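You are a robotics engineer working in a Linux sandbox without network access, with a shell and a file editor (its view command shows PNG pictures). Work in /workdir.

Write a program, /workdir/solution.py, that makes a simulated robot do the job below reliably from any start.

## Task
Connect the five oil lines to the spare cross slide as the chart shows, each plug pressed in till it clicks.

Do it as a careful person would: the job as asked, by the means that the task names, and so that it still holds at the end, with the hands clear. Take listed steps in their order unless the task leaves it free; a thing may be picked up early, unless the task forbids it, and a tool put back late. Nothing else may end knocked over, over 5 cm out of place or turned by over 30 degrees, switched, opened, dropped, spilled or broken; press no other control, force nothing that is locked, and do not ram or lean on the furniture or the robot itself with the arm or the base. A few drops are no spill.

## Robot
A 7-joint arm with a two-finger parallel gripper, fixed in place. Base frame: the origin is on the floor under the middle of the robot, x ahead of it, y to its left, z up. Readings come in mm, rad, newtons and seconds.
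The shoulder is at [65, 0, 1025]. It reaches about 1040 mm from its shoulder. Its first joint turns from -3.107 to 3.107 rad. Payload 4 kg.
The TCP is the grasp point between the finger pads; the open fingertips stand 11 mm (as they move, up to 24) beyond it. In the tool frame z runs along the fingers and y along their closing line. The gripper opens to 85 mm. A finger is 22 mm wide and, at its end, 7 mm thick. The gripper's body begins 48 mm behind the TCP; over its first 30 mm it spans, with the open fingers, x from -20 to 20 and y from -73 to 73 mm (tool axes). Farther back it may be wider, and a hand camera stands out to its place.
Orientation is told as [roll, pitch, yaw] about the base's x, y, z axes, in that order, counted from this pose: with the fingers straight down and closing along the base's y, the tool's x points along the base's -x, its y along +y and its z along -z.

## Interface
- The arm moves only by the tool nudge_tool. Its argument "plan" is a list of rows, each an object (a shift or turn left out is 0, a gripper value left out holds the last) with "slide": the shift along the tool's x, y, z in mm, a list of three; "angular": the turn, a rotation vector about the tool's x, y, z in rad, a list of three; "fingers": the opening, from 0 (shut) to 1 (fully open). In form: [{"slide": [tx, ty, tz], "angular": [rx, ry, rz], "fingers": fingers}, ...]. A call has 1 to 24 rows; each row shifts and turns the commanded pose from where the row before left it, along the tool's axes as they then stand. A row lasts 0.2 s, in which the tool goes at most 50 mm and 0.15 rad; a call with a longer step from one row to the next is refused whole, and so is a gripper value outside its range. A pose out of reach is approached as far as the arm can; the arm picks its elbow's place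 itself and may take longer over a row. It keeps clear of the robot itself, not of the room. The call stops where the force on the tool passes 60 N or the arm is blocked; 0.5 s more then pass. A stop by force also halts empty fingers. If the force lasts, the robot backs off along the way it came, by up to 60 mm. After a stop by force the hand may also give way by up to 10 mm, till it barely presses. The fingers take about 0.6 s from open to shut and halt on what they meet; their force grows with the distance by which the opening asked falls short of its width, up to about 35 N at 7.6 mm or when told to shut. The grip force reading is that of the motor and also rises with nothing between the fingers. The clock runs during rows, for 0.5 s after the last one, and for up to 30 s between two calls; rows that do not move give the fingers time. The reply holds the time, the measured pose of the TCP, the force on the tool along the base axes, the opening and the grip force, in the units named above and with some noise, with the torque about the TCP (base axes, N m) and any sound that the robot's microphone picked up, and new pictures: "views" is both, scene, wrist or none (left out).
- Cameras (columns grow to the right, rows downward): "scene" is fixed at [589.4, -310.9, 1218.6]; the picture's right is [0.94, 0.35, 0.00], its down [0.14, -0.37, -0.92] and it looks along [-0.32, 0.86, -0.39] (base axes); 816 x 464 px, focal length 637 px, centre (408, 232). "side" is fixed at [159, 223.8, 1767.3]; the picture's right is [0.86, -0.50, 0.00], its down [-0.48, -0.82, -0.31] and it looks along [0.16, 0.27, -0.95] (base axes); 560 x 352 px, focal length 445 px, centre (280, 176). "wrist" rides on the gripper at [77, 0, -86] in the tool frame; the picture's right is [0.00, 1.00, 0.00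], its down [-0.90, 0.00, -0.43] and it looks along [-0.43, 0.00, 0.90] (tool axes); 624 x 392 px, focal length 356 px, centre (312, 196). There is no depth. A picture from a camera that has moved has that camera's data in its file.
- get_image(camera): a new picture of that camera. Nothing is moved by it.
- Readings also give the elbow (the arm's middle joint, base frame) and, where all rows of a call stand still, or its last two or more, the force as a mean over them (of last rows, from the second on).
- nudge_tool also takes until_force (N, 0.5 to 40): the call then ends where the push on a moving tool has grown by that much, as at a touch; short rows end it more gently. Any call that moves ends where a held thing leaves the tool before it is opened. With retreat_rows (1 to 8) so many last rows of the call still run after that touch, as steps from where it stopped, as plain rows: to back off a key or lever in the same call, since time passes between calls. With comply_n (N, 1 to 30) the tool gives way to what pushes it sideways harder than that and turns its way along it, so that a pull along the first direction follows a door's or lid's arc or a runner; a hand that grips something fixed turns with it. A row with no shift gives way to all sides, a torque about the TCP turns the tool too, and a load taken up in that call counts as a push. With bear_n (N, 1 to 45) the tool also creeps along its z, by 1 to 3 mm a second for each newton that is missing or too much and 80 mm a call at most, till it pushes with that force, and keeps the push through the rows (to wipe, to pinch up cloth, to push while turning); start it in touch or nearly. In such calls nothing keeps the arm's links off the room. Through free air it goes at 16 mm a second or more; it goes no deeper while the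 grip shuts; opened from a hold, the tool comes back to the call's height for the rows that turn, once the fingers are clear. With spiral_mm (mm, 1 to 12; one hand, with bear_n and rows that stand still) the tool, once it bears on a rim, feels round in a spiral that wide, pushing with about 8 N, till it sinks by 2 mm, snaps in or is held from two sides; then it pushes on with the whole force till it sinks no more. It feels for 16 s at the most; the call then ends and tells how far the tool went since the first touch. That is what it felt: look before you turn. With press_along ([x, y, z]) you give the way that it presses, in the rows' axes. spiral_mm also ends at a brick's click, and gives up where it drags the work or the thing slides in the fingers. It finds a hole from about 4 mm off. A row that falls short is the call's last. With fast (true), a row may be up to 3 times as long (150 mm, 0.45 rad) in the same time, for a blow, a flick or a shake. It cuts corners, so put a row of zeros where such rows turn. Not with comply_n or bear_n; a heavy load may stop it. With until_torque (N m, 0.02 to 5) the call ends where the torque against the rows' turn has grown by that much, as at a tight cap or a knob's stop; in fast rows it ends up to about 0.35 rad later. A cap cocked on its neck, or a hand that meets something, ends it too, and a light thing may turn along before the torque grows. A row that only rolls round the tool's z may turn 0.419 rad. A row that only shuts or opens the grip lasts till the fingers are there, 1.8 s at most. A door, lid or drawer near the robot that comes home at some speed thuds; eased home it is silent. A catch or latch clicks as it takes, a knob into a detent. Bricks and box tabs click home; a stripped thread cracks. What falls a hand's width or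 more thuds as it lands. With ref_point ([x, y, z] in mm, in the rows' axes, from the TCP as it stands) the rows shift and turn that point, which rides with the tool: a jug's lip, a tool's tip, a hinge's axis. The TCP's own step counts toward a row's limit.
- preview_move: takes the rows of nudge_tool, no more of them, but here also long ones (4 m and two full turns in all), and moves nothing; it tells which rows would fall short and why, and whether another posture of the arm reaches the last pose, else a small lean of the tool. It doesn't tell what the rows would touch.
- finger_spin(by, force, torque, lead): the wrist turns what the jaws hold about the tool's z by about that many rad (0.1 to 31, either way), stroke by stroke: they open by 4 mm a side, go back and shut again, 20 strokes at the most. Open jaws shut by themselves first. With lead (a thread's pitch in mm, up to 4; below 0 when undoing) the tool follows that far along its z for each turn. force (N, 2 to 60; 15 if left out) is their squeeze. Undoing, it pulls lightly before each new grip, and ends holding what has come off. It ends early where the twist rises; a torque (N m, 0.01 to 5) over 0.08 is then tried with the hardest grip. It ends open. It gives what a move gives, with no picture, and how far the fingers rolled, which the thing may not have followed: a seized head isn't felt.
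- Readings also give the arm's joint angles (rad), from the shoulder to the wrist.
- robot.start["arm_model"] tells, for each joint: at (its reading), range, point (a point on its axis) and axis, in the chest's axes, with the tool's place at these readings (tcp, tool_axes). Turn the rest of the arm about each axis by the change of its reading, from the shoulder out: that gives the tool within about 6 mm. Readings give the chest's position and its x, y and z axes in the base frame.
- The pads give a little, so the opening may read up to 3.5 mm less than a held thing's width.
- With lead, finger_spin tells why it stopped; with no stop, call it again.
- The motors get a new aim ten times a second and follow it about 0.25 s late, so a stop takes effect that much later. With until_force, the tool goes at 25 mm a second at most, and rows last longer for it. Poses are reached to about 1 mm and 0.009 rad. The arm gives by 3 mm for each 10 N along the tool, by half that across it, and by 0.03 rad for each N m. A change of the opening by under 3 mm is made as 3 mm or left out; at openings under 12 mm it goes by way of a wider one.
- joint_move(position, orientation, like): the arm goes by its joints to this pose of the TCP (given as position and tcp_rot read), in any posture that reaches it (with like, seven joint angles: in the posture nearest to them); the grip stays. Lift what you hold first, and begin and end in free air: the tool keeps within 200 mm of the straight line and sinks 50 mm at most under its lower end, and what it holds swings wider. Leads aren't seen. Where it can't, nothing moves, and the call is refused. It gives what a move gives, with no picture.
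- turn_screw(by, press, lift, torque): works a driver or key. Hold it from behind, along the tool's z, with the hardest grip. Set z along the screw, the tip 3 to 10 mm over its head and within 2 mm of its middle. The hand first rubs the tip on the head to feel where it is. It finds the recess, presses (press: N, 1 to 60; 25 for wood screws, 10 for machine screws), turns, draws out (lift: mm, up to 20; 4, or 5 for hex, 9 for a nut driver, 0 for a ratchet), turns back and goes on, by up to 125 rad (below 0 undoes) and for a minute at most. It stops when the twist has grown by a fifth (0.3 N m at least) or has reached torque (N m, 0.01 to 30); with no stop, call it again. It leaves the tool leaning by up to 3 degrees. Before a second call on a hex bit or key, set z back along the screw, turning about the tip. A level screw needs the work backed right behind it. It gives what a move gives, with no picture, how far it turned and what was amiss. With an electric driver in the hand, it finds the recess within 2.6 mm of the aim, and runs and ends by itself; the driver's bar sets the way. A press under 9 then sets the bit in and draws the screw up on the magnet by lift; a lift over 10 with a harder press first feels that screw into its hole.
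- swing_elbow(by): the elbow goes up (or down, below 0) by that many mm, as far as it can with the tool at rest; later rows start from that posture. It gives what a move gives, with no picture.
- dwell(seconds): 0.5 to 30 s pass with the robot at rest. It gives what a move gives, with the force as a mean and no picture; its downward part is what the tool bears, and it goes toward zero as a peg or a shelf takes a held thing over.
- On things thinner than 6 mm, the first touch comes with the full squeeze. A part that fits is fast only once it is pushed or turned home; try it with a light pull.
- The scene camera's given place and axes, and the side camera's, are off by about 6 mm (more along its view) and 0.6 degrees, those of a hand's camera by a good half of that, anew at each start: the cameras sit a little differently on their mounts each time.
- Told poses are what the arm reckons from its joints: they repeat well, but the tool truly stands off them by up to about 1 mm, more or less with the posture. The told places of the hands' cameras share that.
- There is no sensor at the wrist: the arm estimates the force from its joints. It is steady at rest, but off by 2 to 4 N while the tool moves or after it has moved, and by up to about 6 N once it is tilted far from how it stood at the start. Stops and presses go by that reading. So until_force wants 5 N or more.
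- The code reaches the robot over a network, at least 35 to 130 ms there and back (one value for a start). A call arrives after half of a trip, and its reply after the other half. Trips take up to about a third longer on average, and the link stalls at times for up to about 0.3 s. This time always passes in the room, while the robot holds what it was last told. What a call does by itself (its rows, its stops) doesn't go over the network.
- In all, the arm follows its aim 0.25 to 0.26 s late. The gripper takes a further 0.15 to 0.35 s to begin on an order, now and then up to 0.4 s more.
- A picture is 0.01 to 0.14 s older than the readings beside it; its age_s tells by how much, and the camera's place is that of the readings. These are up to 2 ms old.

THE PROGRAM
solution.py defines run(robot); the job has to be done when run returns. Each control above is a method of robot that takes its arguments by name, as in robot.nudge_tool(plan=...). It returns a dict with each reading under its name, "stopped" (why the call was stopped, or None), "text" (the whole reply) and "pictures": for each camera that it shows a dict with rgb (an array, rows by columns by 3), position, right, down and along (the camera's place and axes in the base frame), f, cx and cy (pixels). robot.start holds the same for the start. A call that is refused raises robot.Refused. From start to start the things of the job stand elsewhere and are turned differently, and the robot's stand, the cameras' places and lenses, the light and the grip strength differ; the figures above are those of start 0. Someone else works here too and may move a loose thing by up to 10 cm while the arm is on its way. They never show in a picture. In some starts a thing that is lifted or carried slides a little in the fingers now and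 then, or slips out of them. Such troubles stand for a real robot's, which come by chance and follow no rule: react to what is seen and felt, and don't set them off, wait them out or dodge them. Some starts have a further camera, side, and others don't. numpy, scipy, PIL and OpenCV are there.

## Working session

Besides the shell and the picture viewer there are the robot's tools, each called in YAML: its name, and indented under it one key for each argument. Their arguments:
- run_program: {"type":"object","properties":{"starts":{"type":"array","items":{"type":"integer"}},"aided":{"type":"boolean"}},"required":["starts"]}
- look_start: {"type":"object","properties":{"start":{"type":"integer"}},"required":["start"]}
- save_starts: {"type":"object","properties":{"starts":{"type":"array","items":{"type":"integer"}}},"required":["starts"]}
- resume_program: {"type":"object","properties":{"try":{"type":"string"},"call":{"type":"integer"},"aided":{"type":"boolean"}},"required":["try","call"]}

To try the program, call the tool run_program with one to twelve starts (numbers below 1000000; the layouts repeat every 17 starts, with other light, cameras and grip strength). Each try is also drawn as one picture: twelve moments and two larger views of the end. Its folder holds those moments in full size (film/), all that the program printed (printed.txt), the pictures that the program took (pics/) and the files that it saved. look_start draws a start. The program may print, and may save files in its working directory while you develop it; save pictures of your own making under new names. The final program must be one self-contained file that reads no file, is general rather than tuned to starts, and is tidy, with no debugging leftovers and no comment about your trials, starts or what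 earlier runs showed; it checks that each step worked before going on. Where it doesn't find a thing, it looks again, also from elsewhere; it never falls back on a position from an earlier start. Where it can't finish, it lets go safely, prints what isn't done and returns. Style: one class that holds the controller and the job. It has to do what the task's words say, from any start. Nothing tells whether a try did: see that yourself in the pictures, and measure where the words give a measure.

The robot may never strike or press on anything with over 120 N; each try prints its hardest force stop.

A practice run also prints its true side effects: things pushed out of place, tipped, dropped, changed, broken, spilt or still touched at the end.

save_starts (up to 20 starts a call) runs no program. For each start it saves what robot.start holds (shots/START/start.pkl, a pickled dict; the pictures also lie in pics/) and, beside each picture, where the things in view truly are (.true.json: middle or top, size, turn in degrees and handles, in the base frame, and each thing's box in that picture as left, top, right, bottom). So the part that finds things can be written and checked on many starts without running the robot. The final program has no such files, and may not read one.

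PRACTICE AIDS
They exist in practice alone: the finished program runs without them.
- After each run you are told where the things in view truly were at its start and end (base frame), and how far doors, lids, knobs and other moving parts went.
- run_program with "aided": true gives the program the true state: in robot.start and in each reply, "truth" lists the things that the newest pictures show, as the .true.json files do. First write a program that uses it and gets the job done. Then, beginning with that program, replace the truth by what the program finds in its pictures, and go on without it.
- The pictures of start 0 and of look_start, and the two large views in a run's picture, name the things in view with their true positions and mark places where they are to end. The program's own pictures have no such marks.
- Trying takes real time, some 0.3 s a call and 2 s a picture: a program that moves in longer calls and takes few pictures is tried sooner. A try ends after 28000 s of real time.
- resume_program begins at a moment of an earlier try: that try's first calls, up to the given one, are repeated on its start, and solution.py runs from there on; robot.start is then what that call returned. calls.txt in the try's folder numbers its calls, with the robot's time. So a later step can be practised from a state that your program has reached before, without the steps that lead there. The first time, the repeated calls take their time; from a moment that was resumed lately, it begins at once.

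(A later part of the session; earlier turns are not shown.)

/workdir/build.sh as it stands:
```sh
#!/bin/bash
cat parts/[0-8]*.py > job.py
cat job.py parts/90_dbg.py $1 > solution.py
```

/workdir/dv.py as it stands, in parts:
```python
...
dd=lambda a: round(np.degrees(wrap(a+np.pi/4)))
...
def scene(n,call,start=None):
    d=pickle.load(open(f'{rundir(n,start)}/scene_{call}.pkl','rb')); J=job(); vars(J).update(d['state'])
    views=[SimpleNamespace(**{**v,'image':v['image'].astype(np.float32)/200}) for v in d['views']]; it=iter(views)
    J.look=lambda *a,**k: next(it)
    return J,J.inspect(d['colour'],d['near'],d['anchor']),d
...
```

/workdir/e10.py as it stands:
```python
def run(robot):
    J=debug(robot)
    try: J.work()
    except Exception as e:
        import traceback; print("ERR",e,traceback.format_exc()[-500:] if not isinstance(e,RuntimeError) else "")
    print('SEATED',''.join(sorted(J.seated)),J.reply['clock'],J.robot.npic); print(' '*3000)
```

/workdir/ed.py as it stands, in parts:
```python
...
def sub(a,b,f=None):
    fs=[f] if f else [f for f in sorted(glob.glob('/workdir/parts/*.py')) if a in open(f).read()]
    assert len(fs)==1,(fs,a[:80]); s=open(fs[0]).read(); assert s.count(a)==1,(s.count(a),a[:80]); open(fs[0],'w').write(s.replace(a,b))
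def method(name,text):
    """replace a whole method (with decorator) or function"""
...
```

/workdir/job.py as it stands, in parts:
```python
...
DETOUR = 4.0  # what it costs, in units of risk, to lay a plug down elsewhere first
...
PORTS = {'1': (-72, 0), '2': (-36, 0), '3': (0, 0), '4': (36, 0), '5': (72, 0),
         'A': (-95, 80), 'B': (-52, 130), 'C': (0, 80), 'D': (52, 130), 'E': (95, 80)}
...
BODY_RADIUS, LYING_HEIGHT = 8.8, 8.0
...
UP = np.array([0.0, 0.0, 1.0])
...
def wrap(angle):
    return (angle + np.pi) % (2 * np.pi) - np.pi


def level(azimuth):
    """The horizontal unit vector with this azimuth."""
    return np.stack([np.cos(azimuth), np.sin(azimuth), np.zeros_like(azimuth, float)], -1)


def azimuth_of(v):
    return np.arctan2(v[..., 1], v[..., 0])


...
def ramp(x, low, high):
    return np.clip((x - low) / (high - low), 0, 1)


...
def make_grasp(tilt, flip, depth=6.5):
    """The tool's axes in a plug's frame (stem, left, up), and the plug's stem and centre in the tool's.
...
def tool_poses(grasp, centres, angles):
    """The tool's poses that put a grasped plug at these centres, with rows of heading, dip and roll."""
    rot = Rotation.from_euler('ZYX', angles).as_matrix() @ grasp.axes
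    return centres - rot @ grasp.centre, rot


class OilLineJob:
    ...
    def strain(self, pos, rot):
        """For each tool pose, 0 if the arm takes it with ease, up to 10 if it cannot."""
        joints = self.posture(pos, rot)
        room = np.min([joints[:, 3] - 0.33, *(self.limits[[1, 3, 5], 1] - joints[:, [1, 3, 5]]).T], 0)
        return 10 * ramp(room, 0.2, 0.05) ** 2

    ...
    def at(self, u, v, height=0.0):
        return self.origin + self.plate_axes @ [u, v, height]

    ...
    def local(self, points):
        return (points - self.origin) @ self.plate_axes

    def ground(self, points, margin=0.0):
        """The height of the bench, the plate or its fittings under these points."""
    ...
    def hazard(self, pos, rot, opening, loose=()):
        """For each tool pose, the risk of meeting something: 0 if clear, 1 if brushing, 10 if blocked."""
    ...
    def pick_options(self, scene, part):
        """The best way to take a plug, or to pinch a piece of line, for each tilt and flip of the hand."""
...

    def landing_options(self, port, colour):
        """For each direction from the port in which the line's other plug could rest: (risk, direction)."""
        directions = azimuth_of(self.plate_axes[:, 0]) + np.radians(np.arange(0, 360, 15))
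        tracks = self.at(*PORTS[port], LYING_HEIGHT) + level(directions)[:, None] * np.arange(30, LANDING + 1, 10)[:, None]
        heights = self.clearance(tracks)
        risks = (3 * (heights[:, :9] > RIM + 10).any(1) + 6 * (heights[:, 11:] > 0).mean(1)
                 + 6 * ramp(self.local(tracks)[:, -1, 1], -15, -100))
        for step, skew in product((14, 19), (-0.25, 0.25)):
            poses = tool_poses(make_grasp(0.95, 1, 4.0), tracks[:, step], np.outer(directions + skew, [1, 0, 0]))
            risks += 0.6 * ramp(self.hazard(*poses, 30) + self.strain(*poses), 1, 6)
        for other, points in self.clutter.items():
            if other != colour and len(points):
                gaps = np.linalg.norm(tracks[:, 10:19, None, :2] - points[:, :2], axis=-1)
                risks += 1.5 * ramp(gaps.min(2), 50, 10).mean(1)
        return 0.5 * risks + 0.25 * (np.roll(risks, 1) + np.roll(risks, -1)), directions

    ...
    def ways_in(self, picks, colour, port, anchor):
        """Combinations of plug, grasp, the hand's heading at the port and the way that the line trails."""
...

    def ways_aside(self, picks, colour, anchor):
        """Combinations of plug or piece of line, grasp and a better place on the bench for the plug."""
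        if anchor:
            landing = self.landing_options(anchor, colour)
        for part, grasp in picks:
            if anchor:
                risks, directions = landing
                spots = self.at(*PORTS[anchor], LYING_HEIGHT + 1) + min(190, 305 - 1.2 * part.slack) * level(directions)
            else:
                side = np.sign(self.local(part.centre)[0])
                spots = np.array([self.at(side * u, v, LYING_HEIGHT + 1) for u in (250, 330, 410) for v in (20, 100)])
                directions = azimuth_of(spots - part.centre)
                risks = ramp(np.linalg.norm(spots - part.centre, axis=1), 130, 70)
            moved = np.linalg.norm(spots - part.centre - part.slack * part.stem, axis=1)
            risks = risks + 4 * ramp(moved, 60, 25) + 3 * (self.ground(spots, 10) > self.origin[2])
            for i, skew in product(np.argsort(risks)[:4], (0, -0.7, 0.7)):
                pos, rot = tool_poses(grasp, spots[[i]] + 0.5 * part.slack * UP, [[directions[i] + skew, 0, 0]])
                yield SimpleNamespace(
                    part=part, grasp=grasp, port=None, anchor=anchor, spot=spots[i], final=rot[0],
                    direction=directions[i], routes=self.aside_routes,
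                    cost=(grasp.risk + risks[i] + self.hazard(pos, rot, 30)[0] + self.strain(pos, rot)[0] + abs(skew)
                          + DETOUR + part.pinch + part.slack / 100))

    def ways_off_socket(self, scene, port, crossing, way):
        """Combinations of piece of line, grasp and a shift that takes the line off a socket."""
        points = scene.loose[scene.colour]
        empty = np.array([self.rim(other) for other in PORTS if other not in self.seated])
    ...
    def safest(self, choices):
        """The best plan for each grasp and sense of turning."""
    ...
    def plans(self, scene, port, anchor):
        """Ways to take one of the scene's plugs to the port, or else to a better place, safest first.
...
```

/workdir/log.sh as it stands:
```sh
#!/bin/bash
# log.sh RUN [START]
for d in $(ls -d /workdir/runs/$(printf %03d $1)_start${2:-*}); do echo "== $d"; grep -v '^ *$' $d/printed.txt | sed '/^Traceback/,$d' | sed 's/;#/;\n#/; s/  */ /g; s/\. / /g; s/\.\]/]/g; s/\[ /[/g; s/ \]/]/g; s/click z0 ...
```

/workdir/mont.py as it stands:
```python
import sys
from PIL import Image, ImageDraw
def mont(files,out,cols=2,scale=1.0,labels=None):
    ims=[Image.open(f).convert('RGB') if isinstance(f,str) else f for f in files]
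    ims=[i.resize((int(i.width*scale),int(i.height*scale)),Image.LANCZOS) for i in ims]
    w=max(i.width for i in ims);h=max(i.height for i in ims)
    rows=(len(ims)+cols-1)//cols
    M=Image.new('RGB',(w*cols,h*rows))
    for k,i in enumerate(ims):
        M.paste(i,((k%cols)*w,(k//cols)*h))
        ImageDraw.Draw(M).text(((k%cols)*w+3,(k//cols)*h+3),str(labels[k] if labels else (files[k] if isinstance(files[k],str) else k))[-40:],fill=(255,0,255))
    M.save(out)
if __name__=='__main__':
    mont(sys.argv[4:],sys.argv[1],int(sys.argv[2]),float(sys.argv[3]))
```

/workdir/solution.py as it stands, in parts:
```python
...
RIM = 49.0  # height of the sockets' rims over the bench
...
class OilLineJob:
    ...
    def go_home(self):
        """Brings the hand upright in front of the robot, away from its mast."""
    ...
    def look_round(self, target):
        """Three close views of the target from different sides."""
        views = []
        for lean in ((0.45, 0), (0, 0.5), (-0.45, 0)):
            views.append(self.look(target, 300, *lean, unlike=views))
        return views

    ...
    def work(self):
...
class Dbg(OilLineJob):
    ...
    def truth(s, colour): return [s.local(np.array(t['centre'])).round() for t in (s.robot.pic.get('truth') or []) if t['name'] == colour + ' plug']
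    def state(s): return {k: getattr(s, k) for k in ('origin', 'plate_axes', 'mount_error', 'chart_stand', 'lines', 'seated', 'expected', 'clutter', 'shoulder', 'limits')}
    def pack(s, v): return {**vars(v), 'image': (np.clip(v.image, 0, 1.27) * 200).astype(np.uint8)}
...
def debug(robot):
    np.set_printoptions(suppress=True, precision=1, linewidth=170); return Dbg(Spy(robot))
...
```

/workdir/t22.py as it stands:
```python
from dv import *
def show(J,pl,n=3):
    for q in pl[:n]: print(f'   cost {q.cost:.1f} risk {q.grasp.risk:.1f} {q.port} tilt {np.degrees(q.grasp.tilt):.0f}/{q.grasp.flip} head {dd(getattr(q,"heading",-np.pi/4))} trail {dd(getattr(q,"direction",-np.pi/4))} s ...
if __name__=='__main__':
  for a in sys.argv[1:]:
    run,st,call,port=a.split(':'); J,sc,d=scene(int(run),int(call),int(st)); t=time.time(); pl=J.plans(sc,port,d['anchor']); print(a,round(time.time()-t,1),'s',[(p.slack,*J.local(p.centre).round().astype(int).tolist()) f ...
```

```bash
cd /workdir && head -3 runs/029_start61/calls.txt; wc -l runs/029_start61/calls.txt runs/028_start61/calls.txt; diff <(cut -c1-60 runs/029_start61/calls.txt | head -976) <(cut -c1-60 runs/028_start61/calls.txt | head -976) | head -12; cat dv.py
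```

```text
1 0.2 s preview_move
2 4.4 s nudge_tool
3 4.5 s get_image
 1140 runs/029_start61/calls.txt
 1056 runs/028_start61/calls.txt
 2196 total
94,976c94,976
< 94 124.9 s nudge_tool
< 95 125.0 s get_image
< 96 125.1 s preview_move
< 97 127.5 s nudge_tool
< 98 127.6 s get_image
< 99 127.7 s preview_move
< 100 130.4 s nudge_tool
< 101 130.4 s get_image
< 102 134.8 s nudge_tool
< 103 145.6 s joint_move
< 104 147.2 s nudge_tool
import pickle,glob,os,sys,json,time
from PIL import Image
from mont import mont
exec(open('job.py').read())
np.set_printoptions(suppress=True,linewidth=170,precision=2)
START=pickle.load(open('shots/0/start.pkl','rb'))
def job(d=None):
    J=OilLineJob(SimpleNamespace(start=START))
    if d: J.origin=d['origin']; J.plate_axes=d['axes']; J.mount_error=d['mount']
    return J
def surveys():
    for f in sorted(glob.glob('runs/01[34]_*/survey.pkl')):
        d=pickle.load(open(f,'rb')); J=job(d)
        for v in d['views']: v['view']=J.remounted(J.view_of(v['pic']),J.mount_error)
        d['name']=f.split('/')[1]; yield J,d
def true_plugs(truth,colour):
    return [(np.array(t['centre'],float),level(np.radians(t['yaw']+90.))) for t in truth if t['name']==colour+' plug']
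def u8(im): return (np.clip(im,0,1)*255).astype(np.uint8)
def zoom(view,P,r=40,k=3):
    c=project(view,P).round().astype(int); im=Image.fromarray(u8(view.image)).crop((c[0]-r,c[1]-r,c[0]+r,c[1]+r)); return im.resize((2*r*k,2*r*k),Image.BICUBIC)
def overlay(view,plugs,P,r=60,k=3,maps=None,pts=None):
    c=project(view,P).round().astype(int)
    img=view.image if maps is None else np.dstack([maps[...,0],maps[...,1],view.image.mean(2)*.6])
    im=np.array(Image.fromarray(u8(img)).crop((c[0]-r,c[1]-r,c[0]+r,c[1]+r)).resize((int(2*r*k),int(2*r*k)),Image.BICUBIC))
    f=lambda X:tuple((((project(view,X)-c+r+.5)*k-.5)).round().astype(int).tolist())
    for X in (pts if pts is not None else []): cv2.circle(im,f(X),0,(0,255,255),-1)
    for p in plugs:
        n=unit(np.cross(p.stem,p.centre-view.place)); Q=[p.centre+a*p.stem+b*n for a,b in((-22,0),(-14,0),(-14,8.8),(14,8.8),(14,3),(27,3),(27,-3),(14,-3),(14,-8.8),(-14,-8.8),(-14,0))]
        cv2.polylines(im,[np.array([f(q) for q in Q])],False,(255,0,255),1); cv2.putText(im,f'{100*p.score:.0f}',f(p.centre),0,.4,(0,255,255))
    return Image.fromarray(im)
if os.path.exists('tmp/m1.png'): os.remove('tmp/m1.png')
CHART={'red': '1B', 'blue': '2A', 'yellow': '3E', 'green': '4D', 'white': '5C'}
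dd=lambda a: round(np.degrees(wrap(a+np.pi/4)))
def rundir(n,start=None): return sorted(glob.glob(f'runs/{n:03d}_start{"*" if start is None else start}'))[0]
def scene(n,call,start=None):
    d=pickle.load(open(f'{rundir(n,start)}/scene_{call}.pkl','rb')); J=job(); vars(J).update(d['state'])
    views=[SimpleNamespace(**{**v,'image':v['image'].astype(np.float32)/200}) for v in d['views']]; it=iter(views)
    J.look=lambda *a,**k: next(it)
    return J,J.inspect(d['colour'],d['near'],d['anchor']),d
def pics(run,start):
    """wrist views of a run as (name, view)"""
    J=job(); st=sorted(glob.glob(f'{rundir(run,start)}/state_*.pkl'),key=lambda f:int(f.split('_')[-1][:-4])); vars(J).update(pickle.load(open(st[-1],'rb'))); out=[]
    for f in sorted(glob.glob(f'{rundir(run,start)}/pics/*_wrist.png')):
        m=json.load(open(f[:-3]+'json')); m=m.get('camera',m) if isinstance(m.get('camera'),dict) else m
        out.append((f.split('/')[-1][:3],f,m))
    return J,out
def load_view(J,f,m): return J.remounted(J.view_of({**m,'rgb':np.array(Image.open(f).convert('RGB'))}),J.mount_error)
def grid(ims,cols,path='tmp/m1.png'):
    w=max(i.width for i in ims); h=max(i.height for i in ims); im=Image.new('RGB',(w*cols,h*((len(ims)+cols-1)//cols)))
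    for n,i in enumerate(ims): im.paste(i,(n%cols*w,n//cols*h))
    im.save(path)
```

```bash
cd /workdir
./build.sh e10.py; cat > t37.py <<'E'
from dv import *
from t22 import show
for a in sys.argv[1:]:
    run,st,call,port=a.split(':'); J,sc,d=scene(int(run),int(call),int(st)); anchor=d['anchor']
    picks=[p for plug in sc.plugs for p in J.pick_options(sc,plug)]
    print(a,[(J.local(p.centre).round(),dd(azimuth_of(p.stem))) for p in sc.plugs],'picks',[(round(np.degrees(g.tilt)),g.flip,round(float(g.risk),1)) for _,g in picks])
    ch=sorted(J.ways_in(picks,sc.colour,port,anchor),key=lambda c:c.cost); print(len(ch),[(round(np.degrees(c.grasp.tilt)),c.grasp.flip,dd(c.heading),round(float(c.cost),1)) for c in ch[:6]])
    show(J,J.safest(ch)); show(J,J.plans(sc,port,anchor),4)
E
python t37.py 29:61:949:1 29:61:975:1 29:61:1001:1
```

```text
29:61:949:1 [(array([-234.,  224.,    8.]), 173)] picks []
0 []
   cost 7.8 risk 0.9 None tilt 65/1 head 0 trail 180 spin 41 top 94 38.0 False [-197.  220.    7.] [-242.  130.    9.]
   cost 8.2 risk 1.1 None tilt 65/1 head 0 trail 180 spin 35 top 113 54.0 True [-181.  220.    3.] [-242.  130.    9.]
   cost 8.2 risk 1.0 None tilt 65/-1 head 0 trail 180 spin 41 top 94 38.0 False [-197.  220.    7.] [-242.  130.    9.]
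   cost 8.4 risk 1.1 None tilt 65/1 head 0 trail 180 spin 32 top 129 70.0 True [-165.  220.    3.] [-242.  130.    9.]
29:61:975:1 [(array([-252.,  118.,    8.]), -147)] picks [(85, 1, 4.0), (85, -1, 4.0)]
4 [(85, -1, -165, 7.5), (85, -1, -120, 7.5), (85, -1, -150, 7.5), (85, -1, -135, 7.5)]
   cost 8.0 risk 4.0 1 tilt 85/-1 head -165 trail 81 spin -18 top 133
   cost 10.2 risk 4.0 1 tilt 85/-1 head -135 trail 81 spin 12 top 134
   cost 7.5 risk 1.1 None tilt 65/1 head 0 trail 150 spin -26 top 94 38.0 False [-220.  138.    7.] [-217.  225.    9.]
   cost 7.7 risk 1.1 None tilt 65/1 head 0 trail 150 spin -34 top 113 54.0 True [-207.  148.    3.] [-217.  225.    9.]
   cost 8.0 risk 1.4 None tilt 65/-1 head 0 trail 165 spin -19 top 113 54.0 True [-207.  148.    3.] [-236.  179.    9.]
   cost 8.0 risk 4.0 1 tilt 85/-1 head -165 trail 81 spin -18 top 133
29:61:1001:1 [(array([-231.,  224.,    8.]), 162)] picks [(35, 1, 1.7), (45, 1, 0.6), (45, -1, 1.2), (55, 1, 0.4), (55, -1, 0.4)]
32 [(45, 1, 165, 1.7), (35, 1, -105, 1.9), (45, 1, 180, 2.1), (55, 1, 180, 2.4), (45, 1, -120, 2.5), (45, -1, 165, 2.5)]
   cost 2.8 risk 0.6 1 tilt 45/1 head 180 trail 81 spin 18 top 141
   cost 3.1 risk 0.4 1 tilt 55/1 head 180 trail 81 spin 18 top 141
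   cost 3.3 risk 0.4 1 tilt 55/-1 head 180 trail 81 spin 18 top 141
   cost 2.8 risk 0.6 1 tilt 45/1 head 180 trail 81 spin 18 top 141
   cost 3.1 risk 0.4 1 tilt 55/1 head 180 trail 81 spin 18 top 141
   cost 3.3 risk 0.4 1 tilt 55/-1 head 180 trail 81 spin 18 top 141
   cost 3.4 risk 1.7 1 tilt 35/1 head 180 trail 81 spin 18 top 140
```

```bash
cd /workdir && cat ed.py && cat > p5.py <<'E'
from ed import *
sub('''        for step, skew in product((14, 19), (-0.25, 0.25)):
            poses = tool_poses(make_grasp(0.95, 1, 4.0), tracks[:, step], np.outer(directions + skew, [1, 0, 0]))
            risks += 0.6 * ramp(self.hazard(*poses, 30) + self.strain(*poses), 1, 6)
''','''        risks += 1.2 * (self.awkwardness(tracks[:, 14], directions) + self.awkwardness(tracks[:, 19], directions))
''')
sub('''    def landing_options(self, port, colour):''','''    def awkwardness(self, spots, headings, scatter=0.25):
        """From 0 to 1, how hard it would be to pick up plugs that lie at these spots, roughly so headed."""
        poses = [tool_poses(make_grasp(0.95, 1, 4.0), spots, np.outer(headings + skew, [1, 0, 0]))
                 for skew in (-scatter, scatter)]
        return np.mean([ramp(self.hazard(*pose, 30) + self.strain(*pose), 1, 6) for pose in poses], 0)

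    def landing_options(self, port, colour):''')
method('ways_aside','''    def ways_aside(self, picks, colour, anchor):
        """Combinations of plug or piece of line, grasp and a better place on the bench for the plug."""
        if anchor:
            landing = self.landing_options(anchor, colour)
        for part, grasp in picks:
            if anchor:
                risks, directions = landing
                spots = self.at(*PORTS[anchor], LYING_HEIGHT + 1) + min(190, 305 - 1.2 * part.slack) * level(directions)
            else:
                side = np.sign(self.local(part.centre)[0])
                spots = np.array([self.at(side * u, v, LYING_HEIGHT + 1) for u in (250, 330, 410) for v in (20, 100)])
                directions = azimuth_of(spots - part.centre)
                risks = ramp(np.linalg.norm(spots - part.centre, axis=1), 130, 70)
            moved = np.linalg.norm(spots - part.centre - part.slack * part.stem, axis=1)
            risks = risks + 3 * (self.ground(spots, 10) > self.origin[2])
            for i, skew in product(np.argsort(risks)[:5], (0, -0.7, 0.7)):
                heading = directions[[i]] + skew
                pos, rot = tool_poses(grasp, spots[[i]] + 0.5 * part.slack * UP, np.outer(heading, [1, 0, 0]))
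                change = moved[i] + 60 * abs(wrap(heading[0] - azimuth_of(part.stem)))
                yield SimpleNamespace(
                    part=part, grasp=grasp, port=None, anchor=anchor, spot=spots[i], final=rot[0],
                    direction=heading[0], routes=self.aside_routes,
                    cost=(grasp.risk + risks[i] + self.hazard(pos, rot, 30)[0] + self.strain(pos, rot)[0]
                          + 3 * self.awkwardness(spots[[i]], heading, 0.5)[0] + 4 * ramp(change, 60, 25)
                          + 0.7 * abs(skew) + DETOUR + part.pinch + part.slack / 100))
''')
E
python p5.py && ./build.sh e10.py && time python t22.py 29:61:923:1 29:61:949:1 29:61:975:1 27:37:453:1 28:52:893:1 2>&1 | cut -c1-170
```

```text
import glob
def sub(a,b,f=None):
    fs=[f] if f else [f for f in sorted(glob.glob('/workdir/parts/*.py')) if a in open(f).read()]
    assert len(fs)==1,(fs,a[:80]); s=open(fs[0]).read(); assert s.count(a)==1,(s.count(a),a[:80]); open(fs[0],'w').write(s.replace(a,b))
def method(name,text):
    """replace a whole method (with decorator) or function"""
    import re
    for f in sorted(glob.glob('/workdir/parts/[0-8]*.py')):
        s=open(f).read(); m=re.search(r'^(    @staticmethod\n)?( *)def '+name+r'\(.*\n(?:(?:\2 +.*)?\n)*',s,re.M)
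        if m:
            old=m.group(0); tail=old[len(old.rstrip('\n')):]
            open(f,'w').write(s.replace(old,text.strip('\n')+tail if text.strip() else '')); return
    raise KeyError(name)
29:61:923:1 4.3 s [(38.0, -106, 254, 3), (54.0, -91, 249, 3), (70.0, -76, 244, 3), (86.0, -60, 241, 3), (102.0, -44, 240, 3), (118.0, -28, 239, 3), (134.0, -11, 236, 3)]
   cost 8.0 risk 1.2 None tilt 65/1 head 0 trail 110 spin -15 top 97 38.0 True [-106.  254.    3.] [-217.  225.    9.]
   cost 8.2 risk 1.2 None tilt 65/1 head 0 trail 125 spin 0 top 97 38.0 True [-106.  254.    3.] [-236.  179.    9.]
   cost 8.3 risk 1.3 None tilt 65/1 head 0 trail 110 spin -17 top 113 54.0 True [-91. 249.   3.] [-217.  225.    9.]
29:61:949:1 2.9 s [(38.0, -197, 220, 7), (54.0, -181, 220, 3), (70.0, -165, 220, 3), (86.0, -149, 222, 3), (102.0, -134, 225, 3), (118.0, -118, 230, 3), (134.0, -102, 233
   cost 7.7 risk 0.9 None tilt 65/1 head 0 trail 110 spin -29 top 94 38.0 False [-197.  220.    7.] [-217.  225.    9.]
   cost 8.2 risk 1.1 None tilt 65/1 head 0 trail 110 spin -35 top 113 54.0 True [-181.  220.    3.] [-217.  225.    9.]
   cost 8.2 risk 0.9 None tilt 65/1 head 0 trail 140 spin 1 top 94 38.0 False [-197.  220.    7.] [-242.  130.    9.]
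29:61:975:1 3.2 s [(38.0, -220, 138, 7), (54.0, -207, 148, 3), (70.0, -196, 159, 3), (86.0, -185, 172, 3), (102.0, -176, 185, 3), (118.0, -167, 198, 3), (134.0, -156, 211
   cost 8.0 risk 4.0 1 tilt 85/-1 head -165 trail 81 spin -18 top 133
   cost 8.1 risk 1.1 None tilt 65/1 head 0 trail 110 spin -66 top 94 38.0 False [-220.  138.    7.] [-217.  225.    9.]
   cost 8.2 risk 1.0 None tilt 85/1 head 0 trail 140 spin -36 top 92 38.0 False [-220.  138.    7.] [-242.  130.    9.]
27:37:453:1 5.5 s [(38.0, -199, 164, 19), (54.0, -185, 162, 27), (70.0, -170, 158, 32), (86.0, -156, 154, 37), (102.0, -142, 147, 40), (118.0, -128, 138, 41), (134.0, -11
   cost 8.8 risk 0.2 None tilt 65/1 head 0 trail 155 spin -27 top 150 54.0 False [-185.  162.   27.] [-236.   81.    9.]
   cost 9.0 risk 0.2 None tilt 85/1 head 0 trail 155 spin -18 top 167 70.0 False [-170.  158.   32.] [-236.   81.    9.]
   cost 9.0 risk 0.2 None tilt 85/-1 head 0 trail 155 spin -18 top 167 70.0 False [-170.  158.   32.] [-236.   81.    9.]
28:52:893:1 2.9 s [(38.0, -73, 171, 10), (54.0, -57, 168, 9), (70.0, -42, 165, 13), (86.0, -27, 160, 13), (102.0, -13, 156, 13)]
real	0m25.270s
user	0m25.217s
sys	0m0.291s
```

```bash
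cd /workdir && cat > e10.py <<'E'
def run(robot):
    J=debug(robot)
    try: J.work()
    except Exception as e:
        import traceback; print("ERR",e,traceback.format_exc()[-500:] if not isinstance(e,RuntimeError) else "")
    V=J.look_round(J.at(0,50,RIM)); pickle.dump(dict(state=J.state(),views=[J.pack(v) for v in V],truth=J.robot.pic.get('truth')),open('final.pkl','wb'))
    if robot.start.get('truth'): print('TRUE',{p:next((int(t[2]-61) for t in J.truth(c) if np.hypot(*(t[:2]-PORTS[p]))<5),None) for c,ps in J.lines.items() for p in ps})
    J.go_home()
    print('SEATED',''.join(sorted(J.seated)),J.reply['clock'],J.robot.npic); print(' '*3000)
E
./build.sh e10.py && python -c "import ast;ast.parse(open('solution.py').read())"
```

```text
(no output)
```

run_program:
  starts: [70,75,77,79,80,81,82,84]
  aided: true

```text
start 70: the program ran to its end; ended at 1096 s after 833 calls; force stops 0; side effects: none; picture: runs/030_start70/film.png
truly, at the start (base frame, mm): red oil line middle [760.0, -10.0, 743.0]; red plug middle [761.0, 86.0, 748.0], turned -13.0 degrees; red plug middle [800.0, 77.0, 748.0], turned -13.0 degrees; blue oil line middle [346.0, 473.0, 743.0]; blue plug middle [423.0, 533.0, 748.0], turned -64.0 degrees; blue plug middle [441.0, 497.0, 748.0], turned -64.0 degrees; yellow oil line middle [575.0, 117.0, 743.0]; yellow plug middle [654.0, 173.0, 748.0], turned -67.0 degrees; yellow plug middle [670.0, 136.0, 748.0], turned -67.0 degrees; green oil line middle [422.0, 589.0, 743.0]; green plug middle [438.0, 678.0, 748.0], turned -9.0 degrees; green plug middle [477.0, 672.0, 748.0], turned -9.0 degrees; white oil line middle [227.0, 539.0, 743.0]; white plug middle [305.0, 597.0, 748.0], turned -65.0 degrees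; white plug middle [322.0, 561.0, 748.0], turned -65.0 degrees
truly, at the end (base frame, mm): red oil line middle [526.0, 423.0, 834.0]; red plug middle [560.0, 450.0, 801.0], turned 135.0 degrees; red plug middle [454.0, 372.0, 801.0], turned -134.0 degrees; blue oil line middle [534.0, 402.0, 831.0]; blue plug middle [479.0, 347.0, 801.0], turned 136.0 degrees; blue plug middle [494.0, 445.0, 801.0], turned 46.0 degrees; yellow oil line middle [564.0, 344.0, 818.0]; yellow plug middle [628.0, 311.0, 801.0], turned 165.0 degrees; yellow plug middle [505.0, 321.0, 801.0], turned 104.0 degrees; green oil line middle [588.0, 308.0, 827.0]; green plug middle [634.0, 376.0, 801.0], turned 75.0 degrees; green plug middle [530.0, 296.0, 801.0], turned -180.0 degrees; white oil line middle [585.0, 339.0, 823.0]; white plug middle [562.0, 377.0, 804.0], turned 137.0 degrees; white plug middle [556.0, 270.0, 801.0], turned -179.0 degrees

start 75: the program ran to its end; ended at 1534 s after 1097 calls; force stops 0; side effects: none; picture: runs/030_start75/film.png
truly, at the start (base frame, mm): red oil line middle [596.0, 251.0, 743.0]; red plug middle [655.0, 327.0, 748.0], turned -49.0 degrees; red plug middle [681.0, 297.0, 748.0], turned -49.0 degrees; blue oil line middle [134.0, 448.0, 743.0]; blue plug middle [208.0, 511.0, 748.0], turned -57.0 degrees; blue plug middle [226.0, 477.0, 748.0], turned -63.0 degrees; yellow oil line middle [430.0, 162.0, 743.0]; yellow plug middle [465.0, 252.0, 748.0], turned -33.0 degrees; yellow plug middle [498.0, 230.0, 748.0], turned -33.0 degrees; green oil line middle [-73.0, 608.0, 743.0]; green plug middle [8.0, 661.0, 748.0], turned -69.0 degrees; green plug middle [22.0, 624.0, 748.0], turned -69.0 degrees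; white oil line middle [127.0, 535.0, 743.0]; white plug middle [144.0, 630.0, 748.0], turned -22.0 degrees; white plug middle [182.0, 616.0, 748.0], turned -22.0 degrees
truly, at the end (base frame, mm): red oil line middle [332.0, 476.0, 819.0]; red plug middle [383.0, 485.0, 801.0], turned 153.0 degrees; red plug middle [278.0, 407.0, 801.0], turned 30.0 degrees; blue oil line middle [362.0, 439.0, 828.0]; blue plug middle [303.0, 382.0, 801.0], turned 121.0 degrees; blue plug middle [317.0, 480.0, 801.0], turned 60.0 degrees; yellow oil line middle [387.0, 332.0, 888.0]; yellow plug middle [328.0, 356.0, 801.0], turned 14.0 degrees; yellow plug middle [452.0, 346.0, 801.0], turned 58.0 degrees; green oil line middle [414.0, 343.0, 824.0]; green plug middle [457.0, 412.0, 801.0], turned 75.0 degrees; green plug middle [353.0, 331.0, 801.0], turned -179.0 degrees; white oil line middle [423.0, 355.0, 834.0]; white plug middle [385.0, 413.0, 801.0], turned 91.0 degrees; white plug middle [379.0, 306.0, 801.0], turned -153.0 degrees; oil line chart middle [520.0, 594.0, 873.0], turned -35.0 degrees

start 77: the program ran to its end; ended at 1215 s after 884 calls; force stops 0; side effects: none; picture: runs/030_start77/film.png
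truly, at the start (base frame, mm): red oil line middle [643.0, 164.0, 743.0]; red plug middle [722.0, 220.0, 748.0], turned -67.0 degrees; red plug middle [738.0, 183.0, 748.0], turned -67.0 degrees; blue oil line middle [209.0, 459.0, 745.0]; blue plug middle [277.0, 527.0, 748.0], turned -56.0 degrees; blue plug middle [294.0, 504.0, 748.0], turned -50.0 degrees; yellow oil line middle [557.0, 216.0, 743.0]; yellow plug middle [607.0, 298.0, 748.0], turned -43.0 degrees; yellow plug middle [636.0, 271.0, 748.0], turned -43.0 degrees; green oil line middle [21.0, 537.0, 743.0]; green plug middle [45.0, 631.0, 748.0], turned -27.0 degrees; green plug middle [81.0, 613.0, 748.0], turned -27.0 degrees; white oil line middle [232.0, 525.0, 743.0]; white plug middle [229.0, 622.0, 748.0], turned -13.0 degrees; white plug middle [269.0, 615.0, 748.0], turned -10.0 degrees; oil line chart middle [634.0, 607.0, 873.0], turned -39.0 degrees
truly, at the end (base frame, mm): red oil line middle [375.0, 400.0, 877.0]; red plug middle [313.0, 372.0, 801.0], turned -150.0 degrees; red plug middle [418.0, 450.0, 801.0], turned 149.0 degrees; blue oil line middle [336.0, 381.0, 876.0]; blue plug middle [338.0, 347.0, 801.0], turned -90.0 degrees; blue plug middle [353.0, 444.0, 801.0], turned -105.0 degrees; yellow oil line middle [397.0, 341.0, 841.0]; yellow plug middle [364.0, 321.0, 801.0], turned -166.0 degrees; yellow plug middle [487.0, 311.0, 801.0], turned 44.0 degrees; green oil line middle [452.0, 306.0, 826.0]; green plug middle [492.0, 376.0, 801.0], turned 60.0 degrees; green plug middle [389.0, 296.0, 801.0], turned -180.0 degrees; white oil line middle [376.0, 326.0, 862.0]; white plug middle [420.0, 378.0, 801.0], turned 48.0 degrees; white plug middle [414.0, 270.0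, 801.0], turned -150.0 degrees

start 79: the program ran to its end; ended at 1057 s after 749 calls; force stops 0; side effects: none; picture: runs/030_start79/film.png
truly, at the start (base frame, mm): red oil line middle [716.0, 263.0, 743.0]; red plug middle [731.0, 358.0, 748.0], turned -21.0 degrees; red plug middle [768.0, 344.0, 748.0], turned -21.0 degrees; blue oil line middle [276.0, 448.0, 743.0]; blue plug middle [331.0, 528.0, 748.0], turned -47.0 degrees; blue plug middle [359.0, 498.0, 748.0], turned -47.0 degrees; yellow oil line middle [512.0, 138.0, 743.0]; yellow plug middle [563.0, 220.0, 748.0], turned -44.0 degrees; yellow plug middle [592.0, 192.0, 748.0], turned -44.0 degrees; green oil line middle [114.0, 603.0, 743.0]; green plug middle [164.0, 686.0, 748.0], turned -43.0 degrees; green plug middle [193.0, 658.0, 748.0], turned -43.0 degrees; white oil line middle [187.0, 506.0, 743.0]; white plug middle [223.0, 596.0, 748.0], turned -34.0 degrees; white plug middle [256.0, 574.0, 748.0], turned -34.0 degrees
truly, at the end (base frame, mm): red oil line middle [454.0, 406.0, 824.0]; red plug middle [489.0, 450.0, 801.0], turned 135.0 degrees; red plug middle [383.0, 372.0, 801.0], turned -120.0 degrees; blue oil line middle [431.0, 365.0, 822.0]; blue plug middle [409.0, 347.0, 801.0], turned 60.0 degrees; blue plug middle [423.0, 445.0, 801.0], turned 16.0 degrees; yellow oil line middle [491.0, 298.0, 887.0]; yellow plug middle [434.0, 321.0, 801.0], turned -29.0 degrees; yellow plug middle [558.0, 311.0, 801.0], turned 58.0 degrees; green oil line middle [520.0, 307.0, 824.0]; green plug middle [563.0, 376.0, 801.0], turned 104.0 degrees; green plug middle [460.0, 295.0, 801.0], turned -180.0 degrees; white oil line middle [532.0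, 320.0, 834.0]; white plug middle [491.0, 377.0, 801.0], turned 106.0 degrees; white plug middle [485.0, 270.0, 801.0], turned -166.0 degrees

start 80: the program ran to its end; ended at 1330 s after 860 calls; force stops 0; side effects: none; picture: runs/030_start80/film.png
truly, at the start (base frame, mm): red oil line middle [619.0, 115.0, 743.0]; red plug middle [653.0, 205.0, 748.0], turned -32.0 degrees; red plug middle [687.0, 184.0, 748.0], turned -32.0 degrees; blue oil line middle [283.0, 548.0, 743.0]; blue plug middle [321.0, 631.0, 748.0], turned -24.0 degrees; blue plug middle [357.0, 615.0, 748.0], turned -24.0 degrees; yellow oil line middle [518.0, 234.0, 743.0]; yellow plug middle [527.0, 330.0, 748.0], turned -17.0 degrees; yellow plug middle [565.0, 318.0, 748.0], turned -17.0 degrees; green oil line middle [104.0, 769.0, 743.0]; green plug middle [178.0, 831.0, 748.0], turned -62.0 degrees; green plug middle [197.0, 796.0, 748.0], turned -62.0 degrees; white oil line middle [257.0, 674.0, 743.0]; white plug middle [303.0, 759.0, 748.0], turned -41.0 degrees; white plug middle [334.0, 733.0, 748.0], turned -41.0 degrees
truly, at the end (base frame, mm): red oil line middle [504.0, 556.0, 790.0]; red plug middle [438.0, 637.0, 749.0], turned -142.0 degrees; red plug middle [454.0, 556.0, 801.0], turned 149.0 degrees; blue oil line middle [423.0, 505.0, 835.0]; blue plug middle [373.0, 453.0, 801.0], turned 135.0 degrees; blue plug middle [388.0, 551.0, 801.0], turned 47.0 degrees; yellow oil line middle [459.0, 454.0, 816.0]; yellow plug middle [399.0, 427.0, 801.0], turned -90.0 degrees; yellow plug middle [522.0, 417.0, 801.0], turned -177.0 degrees; green oil line middle [495.0, 428.0, 818.0]; green plug middle [424.0, 401.0, 801.0],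 turned 0.0 degrees; green plug middle [527.0, 482.0, 801.0], turned 89.0 degrees; white oil line middle [479.0, 448.0, 829.0]; white plug middle [455.0, 484.0, 801.0], turned -90.0 degrees; white plug middle [450.0, 376.0, 801.0], turned -179.0 degrees

start 81: the program ran to its end; ended at 1197 s after 821 calls; force stops 0; side effects: none; picture: runs/030_start81/film.png
truly, at the start (base frame, mm): red oil line middle [453.0, 137.0, 743.0]; red plug middle [530.0, 196.0, 748.0], turned -64.0 degrees; red plug middle [547.0, 160.0, 748.0], turned -64.0 degrees; blue oil line middle [216.0, 632.0, 743.0]; blue plug middle [255.0, 721.0, 748.0], turned -35.0 degrees; blue plug middle [288.0, 698.0, 748.0], turned -35.0 degrees; yellow oil line middle [510.0, 280.0, 743.0]; yellow plug middle [559.0, 364.0, 748.0], turned -42.0 degrees; yellow plug middle [589.0, 337.0, 748.0], turned -42.0 degrees; green oil line middle [-33.0, 728.0, 743.0]; green plug middle [52.0, 774.0, 748.0], turned -74.0 degrees; green plug middle [64.0, 736.0, 748.0], turned -73.0 degrees; white oil line middle [56.0, 595.0, 743.0]; white plug middle [112.0, 675.0, 748.0], turned -47.0 degrees; white plug middle [139.0, 646.0, 748.0], turned -47.0 degrees
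truly, at the end (base frame, mm): red oil line middle [302.0, 513.0, 840.0]; red plug middle [348.0, 520.0, 801.0], turned 120.0 degrees; red plug middle [242.0, 442.0, 801.0], turned 15.0 degrees; blue oil line middle [309.0, 435.0, 848.0]; blue plug middle [267.0, 417.0, 801.0], turned 45.0 degrees; blue plug middle [282.0, 515.0, 801.0], turned 49.0 degrees; yellow oil line middle [365.0, 414.0, 854.0]; yellow plug middle [293.0, 392.0, 801.0], turned -15.0 degrees; yellow plug middle [416.0, 381.0, 801.0], turned 59.0 degrees; green oil line middle [401.0, 389.0, 820.0]; green plug middle [318.0, 366.0, 801.0], turned -122.0 degrees; green plug middle [421.0, 447.0, 801.0], turned 74.0 degrees; white oil line middle [366.0, 381.0, 816.0]; white plug middle [349.0, 449.0, 801.0], turned 148.0 degrees; white plug middle [344.0, 341.0, 801.0], turned -135.0 degrees

start 82: the program ran to its end; ended at 1923 s after 1296 calls; force stops 1, the hardest at 60 N; side effects: pressed on the robot itself with the arm or base; picture: runs/030_start82/film.png
truly, at the start (base frame, mm): red oil line middle [649.0, 199.0, 743.0]; red plug middle [711.0, 273.0, 748.0], turned -52.0 degrees; red plug middle [736.0, 242.0, 748.0], turned -52.0 degrees; blue oil line middle [184.0, 511.0, 743.0]; blue plug middle [240.0, 590.0, 748.0], turned -47.0 degrees; blue plug middle [267.0, 561.0, 748.0], turned -47.0 degrees; yellow oil line middle [528.0, 299.0, 743.0]; yellow plug middle [612.0, 351.0, 748.0], turned -76.0 degrees; yellow plug middle [622.0, 312.0, 748.0], turned -76.0 degrees; green oil line middle [208.0, 756.0, 743.0]; green plug middle [207.0, 854.0, 748.0], turned -12.0 degrees; green plug middle [246.0, 843.0, 748.0], turned -9.0 degrees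; white oil line middle [228.0, 672.0, 743.0]; white plug middle [281.0, 754.0, 748.0], turned -43.0 degrees; white plug middle [304.0, 728.0, 748.0], turned -43.0 degrees
truly, at the end (base frame, mm): red oil line middle [484.0, 592.0, 781.0]; red plug middle [454.0, 556.0, 801.0], turned 148.0 degrees; red plug middle [382.0, 655.0, 749.0], turned 68.0 degrees; blue oil line middle [432.0, 508.0, 842.0]; blue plug middle [373.0, 453.0, 801.0], turned 151.0 degrees; blue plug middle [389.0, 551.0, 801.0], turned 75.0 degrees; yellow oil line middle [473.0, 407.0, 815.0]; yellow plug middle [399.0, 427.0, 801.0], turned -85.0 degrees; yellow plug middle [522.0, 417.0, 801.0], turned 112.0 degrees; green oil line middle [496.0, 420.0, 818.0]; green plug middle [527.0, 482.0, 801.0], turned 82.0 degrees; green plug middle [424.0, 402.0, 801.0], turned 179.0 degrees; white oil line middle [469.0, 405.0, 838.0]; white plug middle [455.0, 484.0, 801.0], turned -122.0 degrees; white plug middle [450.0, 376.0, 801.0], turned -76.0 degrees

start 84: the program ran to its end; ended at 1504 s after 1034 calls; force stops 0; side effects: none; picture: runs/030_start84/film.png
truly, at the start (base frame, mm): red oil line middle [607.0, 70.0, 743.0]; red plug middle [684.0, 128.0, 748.0], turned -65.0 degrees; red plug middle [701.0, 92.0, 748.0], turned -65.0 degrees; blue oil line middle [251.0, 482.0, 743.0]; blue plug middle [331.0, 534.0, 748.0], turned -66.0 degrees; blue plug middle [346.0, 499.0, 748.0], turned -68.0 degrees; yellow oil line middle [561.0, 135.0, 743.0]; yellow plug middle [583.0, 229.0, 748.0], turned -25.0 degrees; yellow plug middle [619.0, 212.0, 748.0], turned -25.0 degrees; green oil line middle [86.0, 615.0, 743.0]; green plug middle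 [161.0, 676.0, 748.0], turned -63.0 degrees; green plug middle [180.0, 640.0, 748.0], turned -63.0 degrees; white oil line middle [205.0, 552.0, 753.0]; white plug middle [276.0, 613.0, 748.0], turned 132.0 degrees; white plug middle [291.0, 589.0, 748.0], turned 106.0 degrees
truly, at the end (base frame, mm): red oil line middle [414.0, 376.0, 876.0]; red plug middle [454.0, 414.0, 801.0], turned 130.0 degrees; red plug middle [348.0, 337.0, 801.0], turned 7.0 degrees; blue oil line middle [342.0, 344.0, 831.0]; blue plug middle [388.0, 409.0, 801.0], turned 135.0 degrees; blue plug middle [373.0, 311.0, 801.0], turned 40.0 degrees; yellow oil line middle [470.0, 278.0, 858.0]; yellow plug middle [399.0, 286.0, 801.0], turned -30.0 degrees; yellow plug middle [523.0, 275.0, 801.0], turned 44.0 degrees; green oil line middle [477.0, 308.0, 873.0]; green plug middle [424.0, 260.0, 801.0], turned 61.0 degrees; green plug middle [527.0, 341.0, 801.0], turned 60.0 degrees; white oil line middle [433.0, 293.0, 836.0]; white plug middle [455.0, 342.0, 801.0], turned 149.0 degrees; white plug middle [450.0, 235.0, 801.0], turned -23.0 degrees; oil line chart middle [599.0, 539.0, 873.0], turned -52.0 degrees
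```

```bash
cd /workdir; W=210 ./log.sh 30 82 | grep -v '^ swing'
```

```text
== /workdir/runs/030_start82
# 18 t=26 yellow->E
 24 saw [238 74 8] h56 d-0 s0.86 [204 95 8] h57 d0 s0.86 true [205 98 7] [240 77 7]
 32 pick ok #0 cost 3.0 risk 0.7 tilt 55/1 head -75 trail 15 spin -131 top 329 open 18.3
 ! 33 nudge_tool thud stopped in row 8: the held thing left the tool; the commanded pose is [592.1, 288.6, 907.0] [-0.7, 2.3, -2.0] 
# 35 t=66 yellow->E
 41 saw [200 88 8] h64 d-0 s0.85 [244 59 8] h52 d-0 s0.84 true [201 91 7] [246 61 7]
 49 pick ok #0 cost 2.7 risk 0.5 tilt 55/1 head -75 trail 15 spin -127 top 328 open 18.3
 tilt 7 rim -0.2 taps 0.5 0.9 3.7 NOT IN
# 100 t=153 yellow->E
 106 saw [170 25 8] h179 d-0 s0.87 [220 62 8] h94 d0 s0.84 true [168 25 9] [219 64 7]
 again [-0.3 -0.3 0] 0.69
 114 pick ok #0 cost 3.4 risk 1.2 tilt 45/-1 head 180 trail 15 spin 86 top 335 open 18.3
 tilt 2 rim 0.7 taps 0.3 0.0 7.6 at [2.4 0] press 4.1 [-1 0 15] click z0; eased -0.1 z0; left z0
# 171 t=235 yellow->3
 180 saw [306 145 8] h2 d0 s0.81 true [308 146 7] [96 81 60]
 188 pick ok #0 cost 1.5 risk 0.4 tilt 45/1 head -45 trail 40 spin -48 top 135 open 18.3
 tilt 2 rim -1.1 taps 7.0 at [-0.2 -0.1] press 3.2 [1 -0 17] click z0; eased -0.1 z0; left z0
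# 241 t=356 green->D
 247 saw [-436 165 8] h124 d0 s0.84 [-401 184 8] h125 d0 s0.82 true [-437 166 7] [-402 186 7]
 255 pick ok #0 cost 5.2 risk 0.7 tilt 45/1 head -165 trail 0 spin 71 top 403 open 18.3
 tilt 1 rim -0.7 taps 8.0 at [-0.3 -0.2] press 3.4 [-1 -0 18] click z0; eased -0.1 z0; left z0
# 309 t=444 green->4
 317 saw [260 129 8] h24 d-0 s0.86 true [53 131 60] [262 131 7]
 325 pick ok #0 cost 1.4 risk 0.4 tilt 65/1 head -15 trail 83 spin -39 top 140 open 18.8
 tilt 3 rim -0.1 taps 7.3 at [-1.2 0.8] press 3.7 [0 -0 20] click z0; eased 0.0 z0; left z0
 line near socket yellow 114 [-0 10.7 5.2]
# 371 t=542 white->5
 377 saw [-315 146 2] h91 d-8 s0.72 [-279 143 8] h95 d0 s0.65 true [-314 148 7] [-280 146 7]
 385 pick ok #0 cost 8.8 risk 5.3 tilt 45/1 head -60 trail 30 spin -155 top 352 open 18.3
 tilt 7 rim 0.2 taps 0.3 0.3 1.0 0.6 0.8 0.5 0.7 0.7 0.5 0.6 1.0 0.6 1.5 0.8 0.5 0.6 0.9 0.8 0.5 NOT IN
 line near socket yellow 116 [-0.1 9.3 8.4]
# 562 CLEAR 5 of yellow
 578 pick ok #0 cost 7.1 risk 5.8 ASIDE PINCH 0 [87 11 51]>[86 46 46] tilt 65/1 head 0 trail 0 spin 0 top 78 open 0.0
# 588 t=803 white->5
 594 saw [-318 59 8] h-109 d0 s0.83 [-299 121 10] h139 d-16 s0.69 true [-320 57 7] [-301 124 12]
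 again [1.5 1.1 1] 0.76
 602 pick ok #0 cost 9.4 risk 5.7 tilt 55/1 head -60 trail 30 spin -199 top 373 open 16.5
 tilt 7 rim 3.3 taps 0.6 0.1 5.2 at [1.9 -1] press 12.0 [-2 -4 26] z8; eased -0.1 z8; ! 672 nudge_tool snap stopped in row 1: the held thing left the tool; the commanded pose is [445.3, 360.9, 839.1] [-3.0, 1.0
 left z0
# 683 t=925 white->C
 691 saw [169 120 8] h60 d0 s0.77 true [170 123 8] [72 0 60]
 699 pick ok #0 cost 7.9 risk 3.4 ASIDE tilt 85/1 head 0 trail 15 spin -45 top 55 open 16.5
# 711 t=985 white->C
 719 saw [255 51 8] h14 d0 s0.85 true [258 52 8] [72 0 60]
 727 pick ok #0 cost 5.6 risk 1.5 tilt 65/1 head -165 trail -48 spin 181 top 243 open 15.9
 tilt 0 rim -1.2 taps 6.3 at [0.1 0.3] press 4.0 [-1 -0 10] click z0; eased 0.0 z0; left z0
# 773 t=1096 blue->2
 779 saw [-227 -0 8] h88 d-0 s0.81 [-187 -1 8] h88 d-0 s0.81 true [-227 3 7] [-187 2 7]
 787 pick ok #0 cost 5.0 risk 0.7 tilt 45/1 head -105 trail 165 spin 167 top 348 open 18.3
 tilt 0 rim -0.0 taps 5.6 at [0.1 -0.7] press 7.8 [-2 -2 28] z4; eased 0.1 z4; ! 845 nudge_tool snap stopped in row 1: the force on the tool passed its limit at 60 N (the [362.6, 446.5, 840.6] [-3.1, 1.4, -0.3]
 left z0
 line near socket blue 81 [-0.3 -9 4.3]
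# 848 CLEAR B of blue
 866 pick ok #0 cost 0.4 risk 0.3 ASIDE PINCH 0 [-84 113 48]>[-86 73 57] tilt 85/1 head 0 trail 0 spin 0 top 87 open 2.9
 line near socket blue 47 [3.9 -13.4 13.1]
# 878 t=1251 red->B
 886 saw [327 109 8] h89 d-0 s0.78 [370 104 8] h82 d-0 s0.76 true [327 113 7] [370 108 7]
 894 pick ok #0 cost 7.7 risk 0.6 tilt 35/1 head -105 trail -165 spin 166 top 379 open 18.3
 tilt 1 rim -0.1 taps 7.5 at [-0.5 -0.4] press 3.6 [-2 -1 17] click z0; eased 0.0 z0; left z0
# 947 t=1359 blue->A
 953 saw [-172 55 12] h-153 d28 s0.83 true [-36 1 60] [-174 55 13]
 961 pick ok #0 cost 3.4 risk 0.0 tilt 55/1 head -150 trail -54 spin 3 top 138 open 15.9
 tilt 3 rim -1.5 taps 0.2 0.1 7.3 at [2.4 0.2] press 4.0 [-0 -0 24] click z0; eased -0.1 z0; left z0
 ! 1029 nudge_tool stopped in row 2: the arm was blocked (arm near the robot's body); the [277.7, 425.9, 965.2] [-1.4, 1.5, 0.2] 
# 1033 t=1472 red->1
 1041 saw [-170 151 7] h-153 d8 s0.85 true [-52 131 60] [-173 150 8]
 NO PLAN
# 1049 t=1518 red->1
 1057 saw [-170 151 8] h-152 d7 s0.85 true [-52 131 60] [-173 150 8]
 NO PLAN
# 1065 t=1569 red->1
 1073 saw [-170 150 8] h-152 d0 s0.82 true [-52 131 60] [-173 150 8]
 NO PLAN
 ! 1080 nudge_tool stopped in row 1: the arm was blocked (arm near the robot's body); the [287.1, 415.6, 966.6] [-3.3, 1.2, -2.3] 
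# 1084 t=1629 red->1
 1092 saw [-170 150 8] h-152 d0 s0.82 true [-52 131 60] [-173 150 8]
 NO PLAN
 ! 1099 nudge_tool stopped in row 4: the arm was blocked (upper arm on the robot's body); [229.5, 471.0, 957.6] [-3.2, 0.4, -0.3] 
 ! 1100 nudge_tool stopped in row 2: the arm was blocked (upper arm on the robot's body); [230.6, 469.8, 957.9] [-0.7, 1.1, -0.6] 
 ! REFUSED 1100 joint_move it found no way there; nothing moved
 ! 1101 nudge_tool stopped in row 2: the arm was blocked (upper arm on the robot's body); [230.5, 469.4, 957.6] [-0.5, 2.2, -0.7] 
# 1106 t=1687 red->1
 1114 saw [-170 151 8] h-152 d8 s0.87 true [-52 131 60] [-173 150 8]
 NO PLAN
 ! 1121 nudge_tool stopped in row 1: the arm was blocked (arm near the robot's body); the [287.2, 413.9, 967.0] [-2.5, 0.9, -0.7] 
# 1125 t=1748 red->1
 1133 saw [-172 150 9] h-155 d14 s0.84 true [-52 131 60] [-173 150 8]
 NO PLAN
 ! 1140 nudge_tool stopped in row 1: the arm was blocked (arm near the robot's body); the [286.4, 416.8, 964.6] [-2.9, 0.0, 0.1] 
# 1144 t=1805 red->1
 1152 saw [-170 150 9] h-152 d8 s0.85 true [-52 131 60] [-173 150 8]
 NO PLAN
 ! 1159 nudge_tool stopped in row 1: the arm was blocked (arm near the robot's body); the [286.7, 414.1, 965.8] [-2.0, 1.3, -2.3] 
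# 1163 t=1867 red->1
 1171 saw [-170 150 8] h-153 d7 s0.88 true [-52 131 60] [-173 150 8]
 NO PLAN
ERR the red plug would not go into port 1 
TRUE {'1': None, 'B': -1, '2': -1, 'A': -1, '3': -1, 'E': -1, '4': -1, 'D': -1, '5': -1, 'C': -1}
SEATED 2345ABCDE 1922.9 183
```

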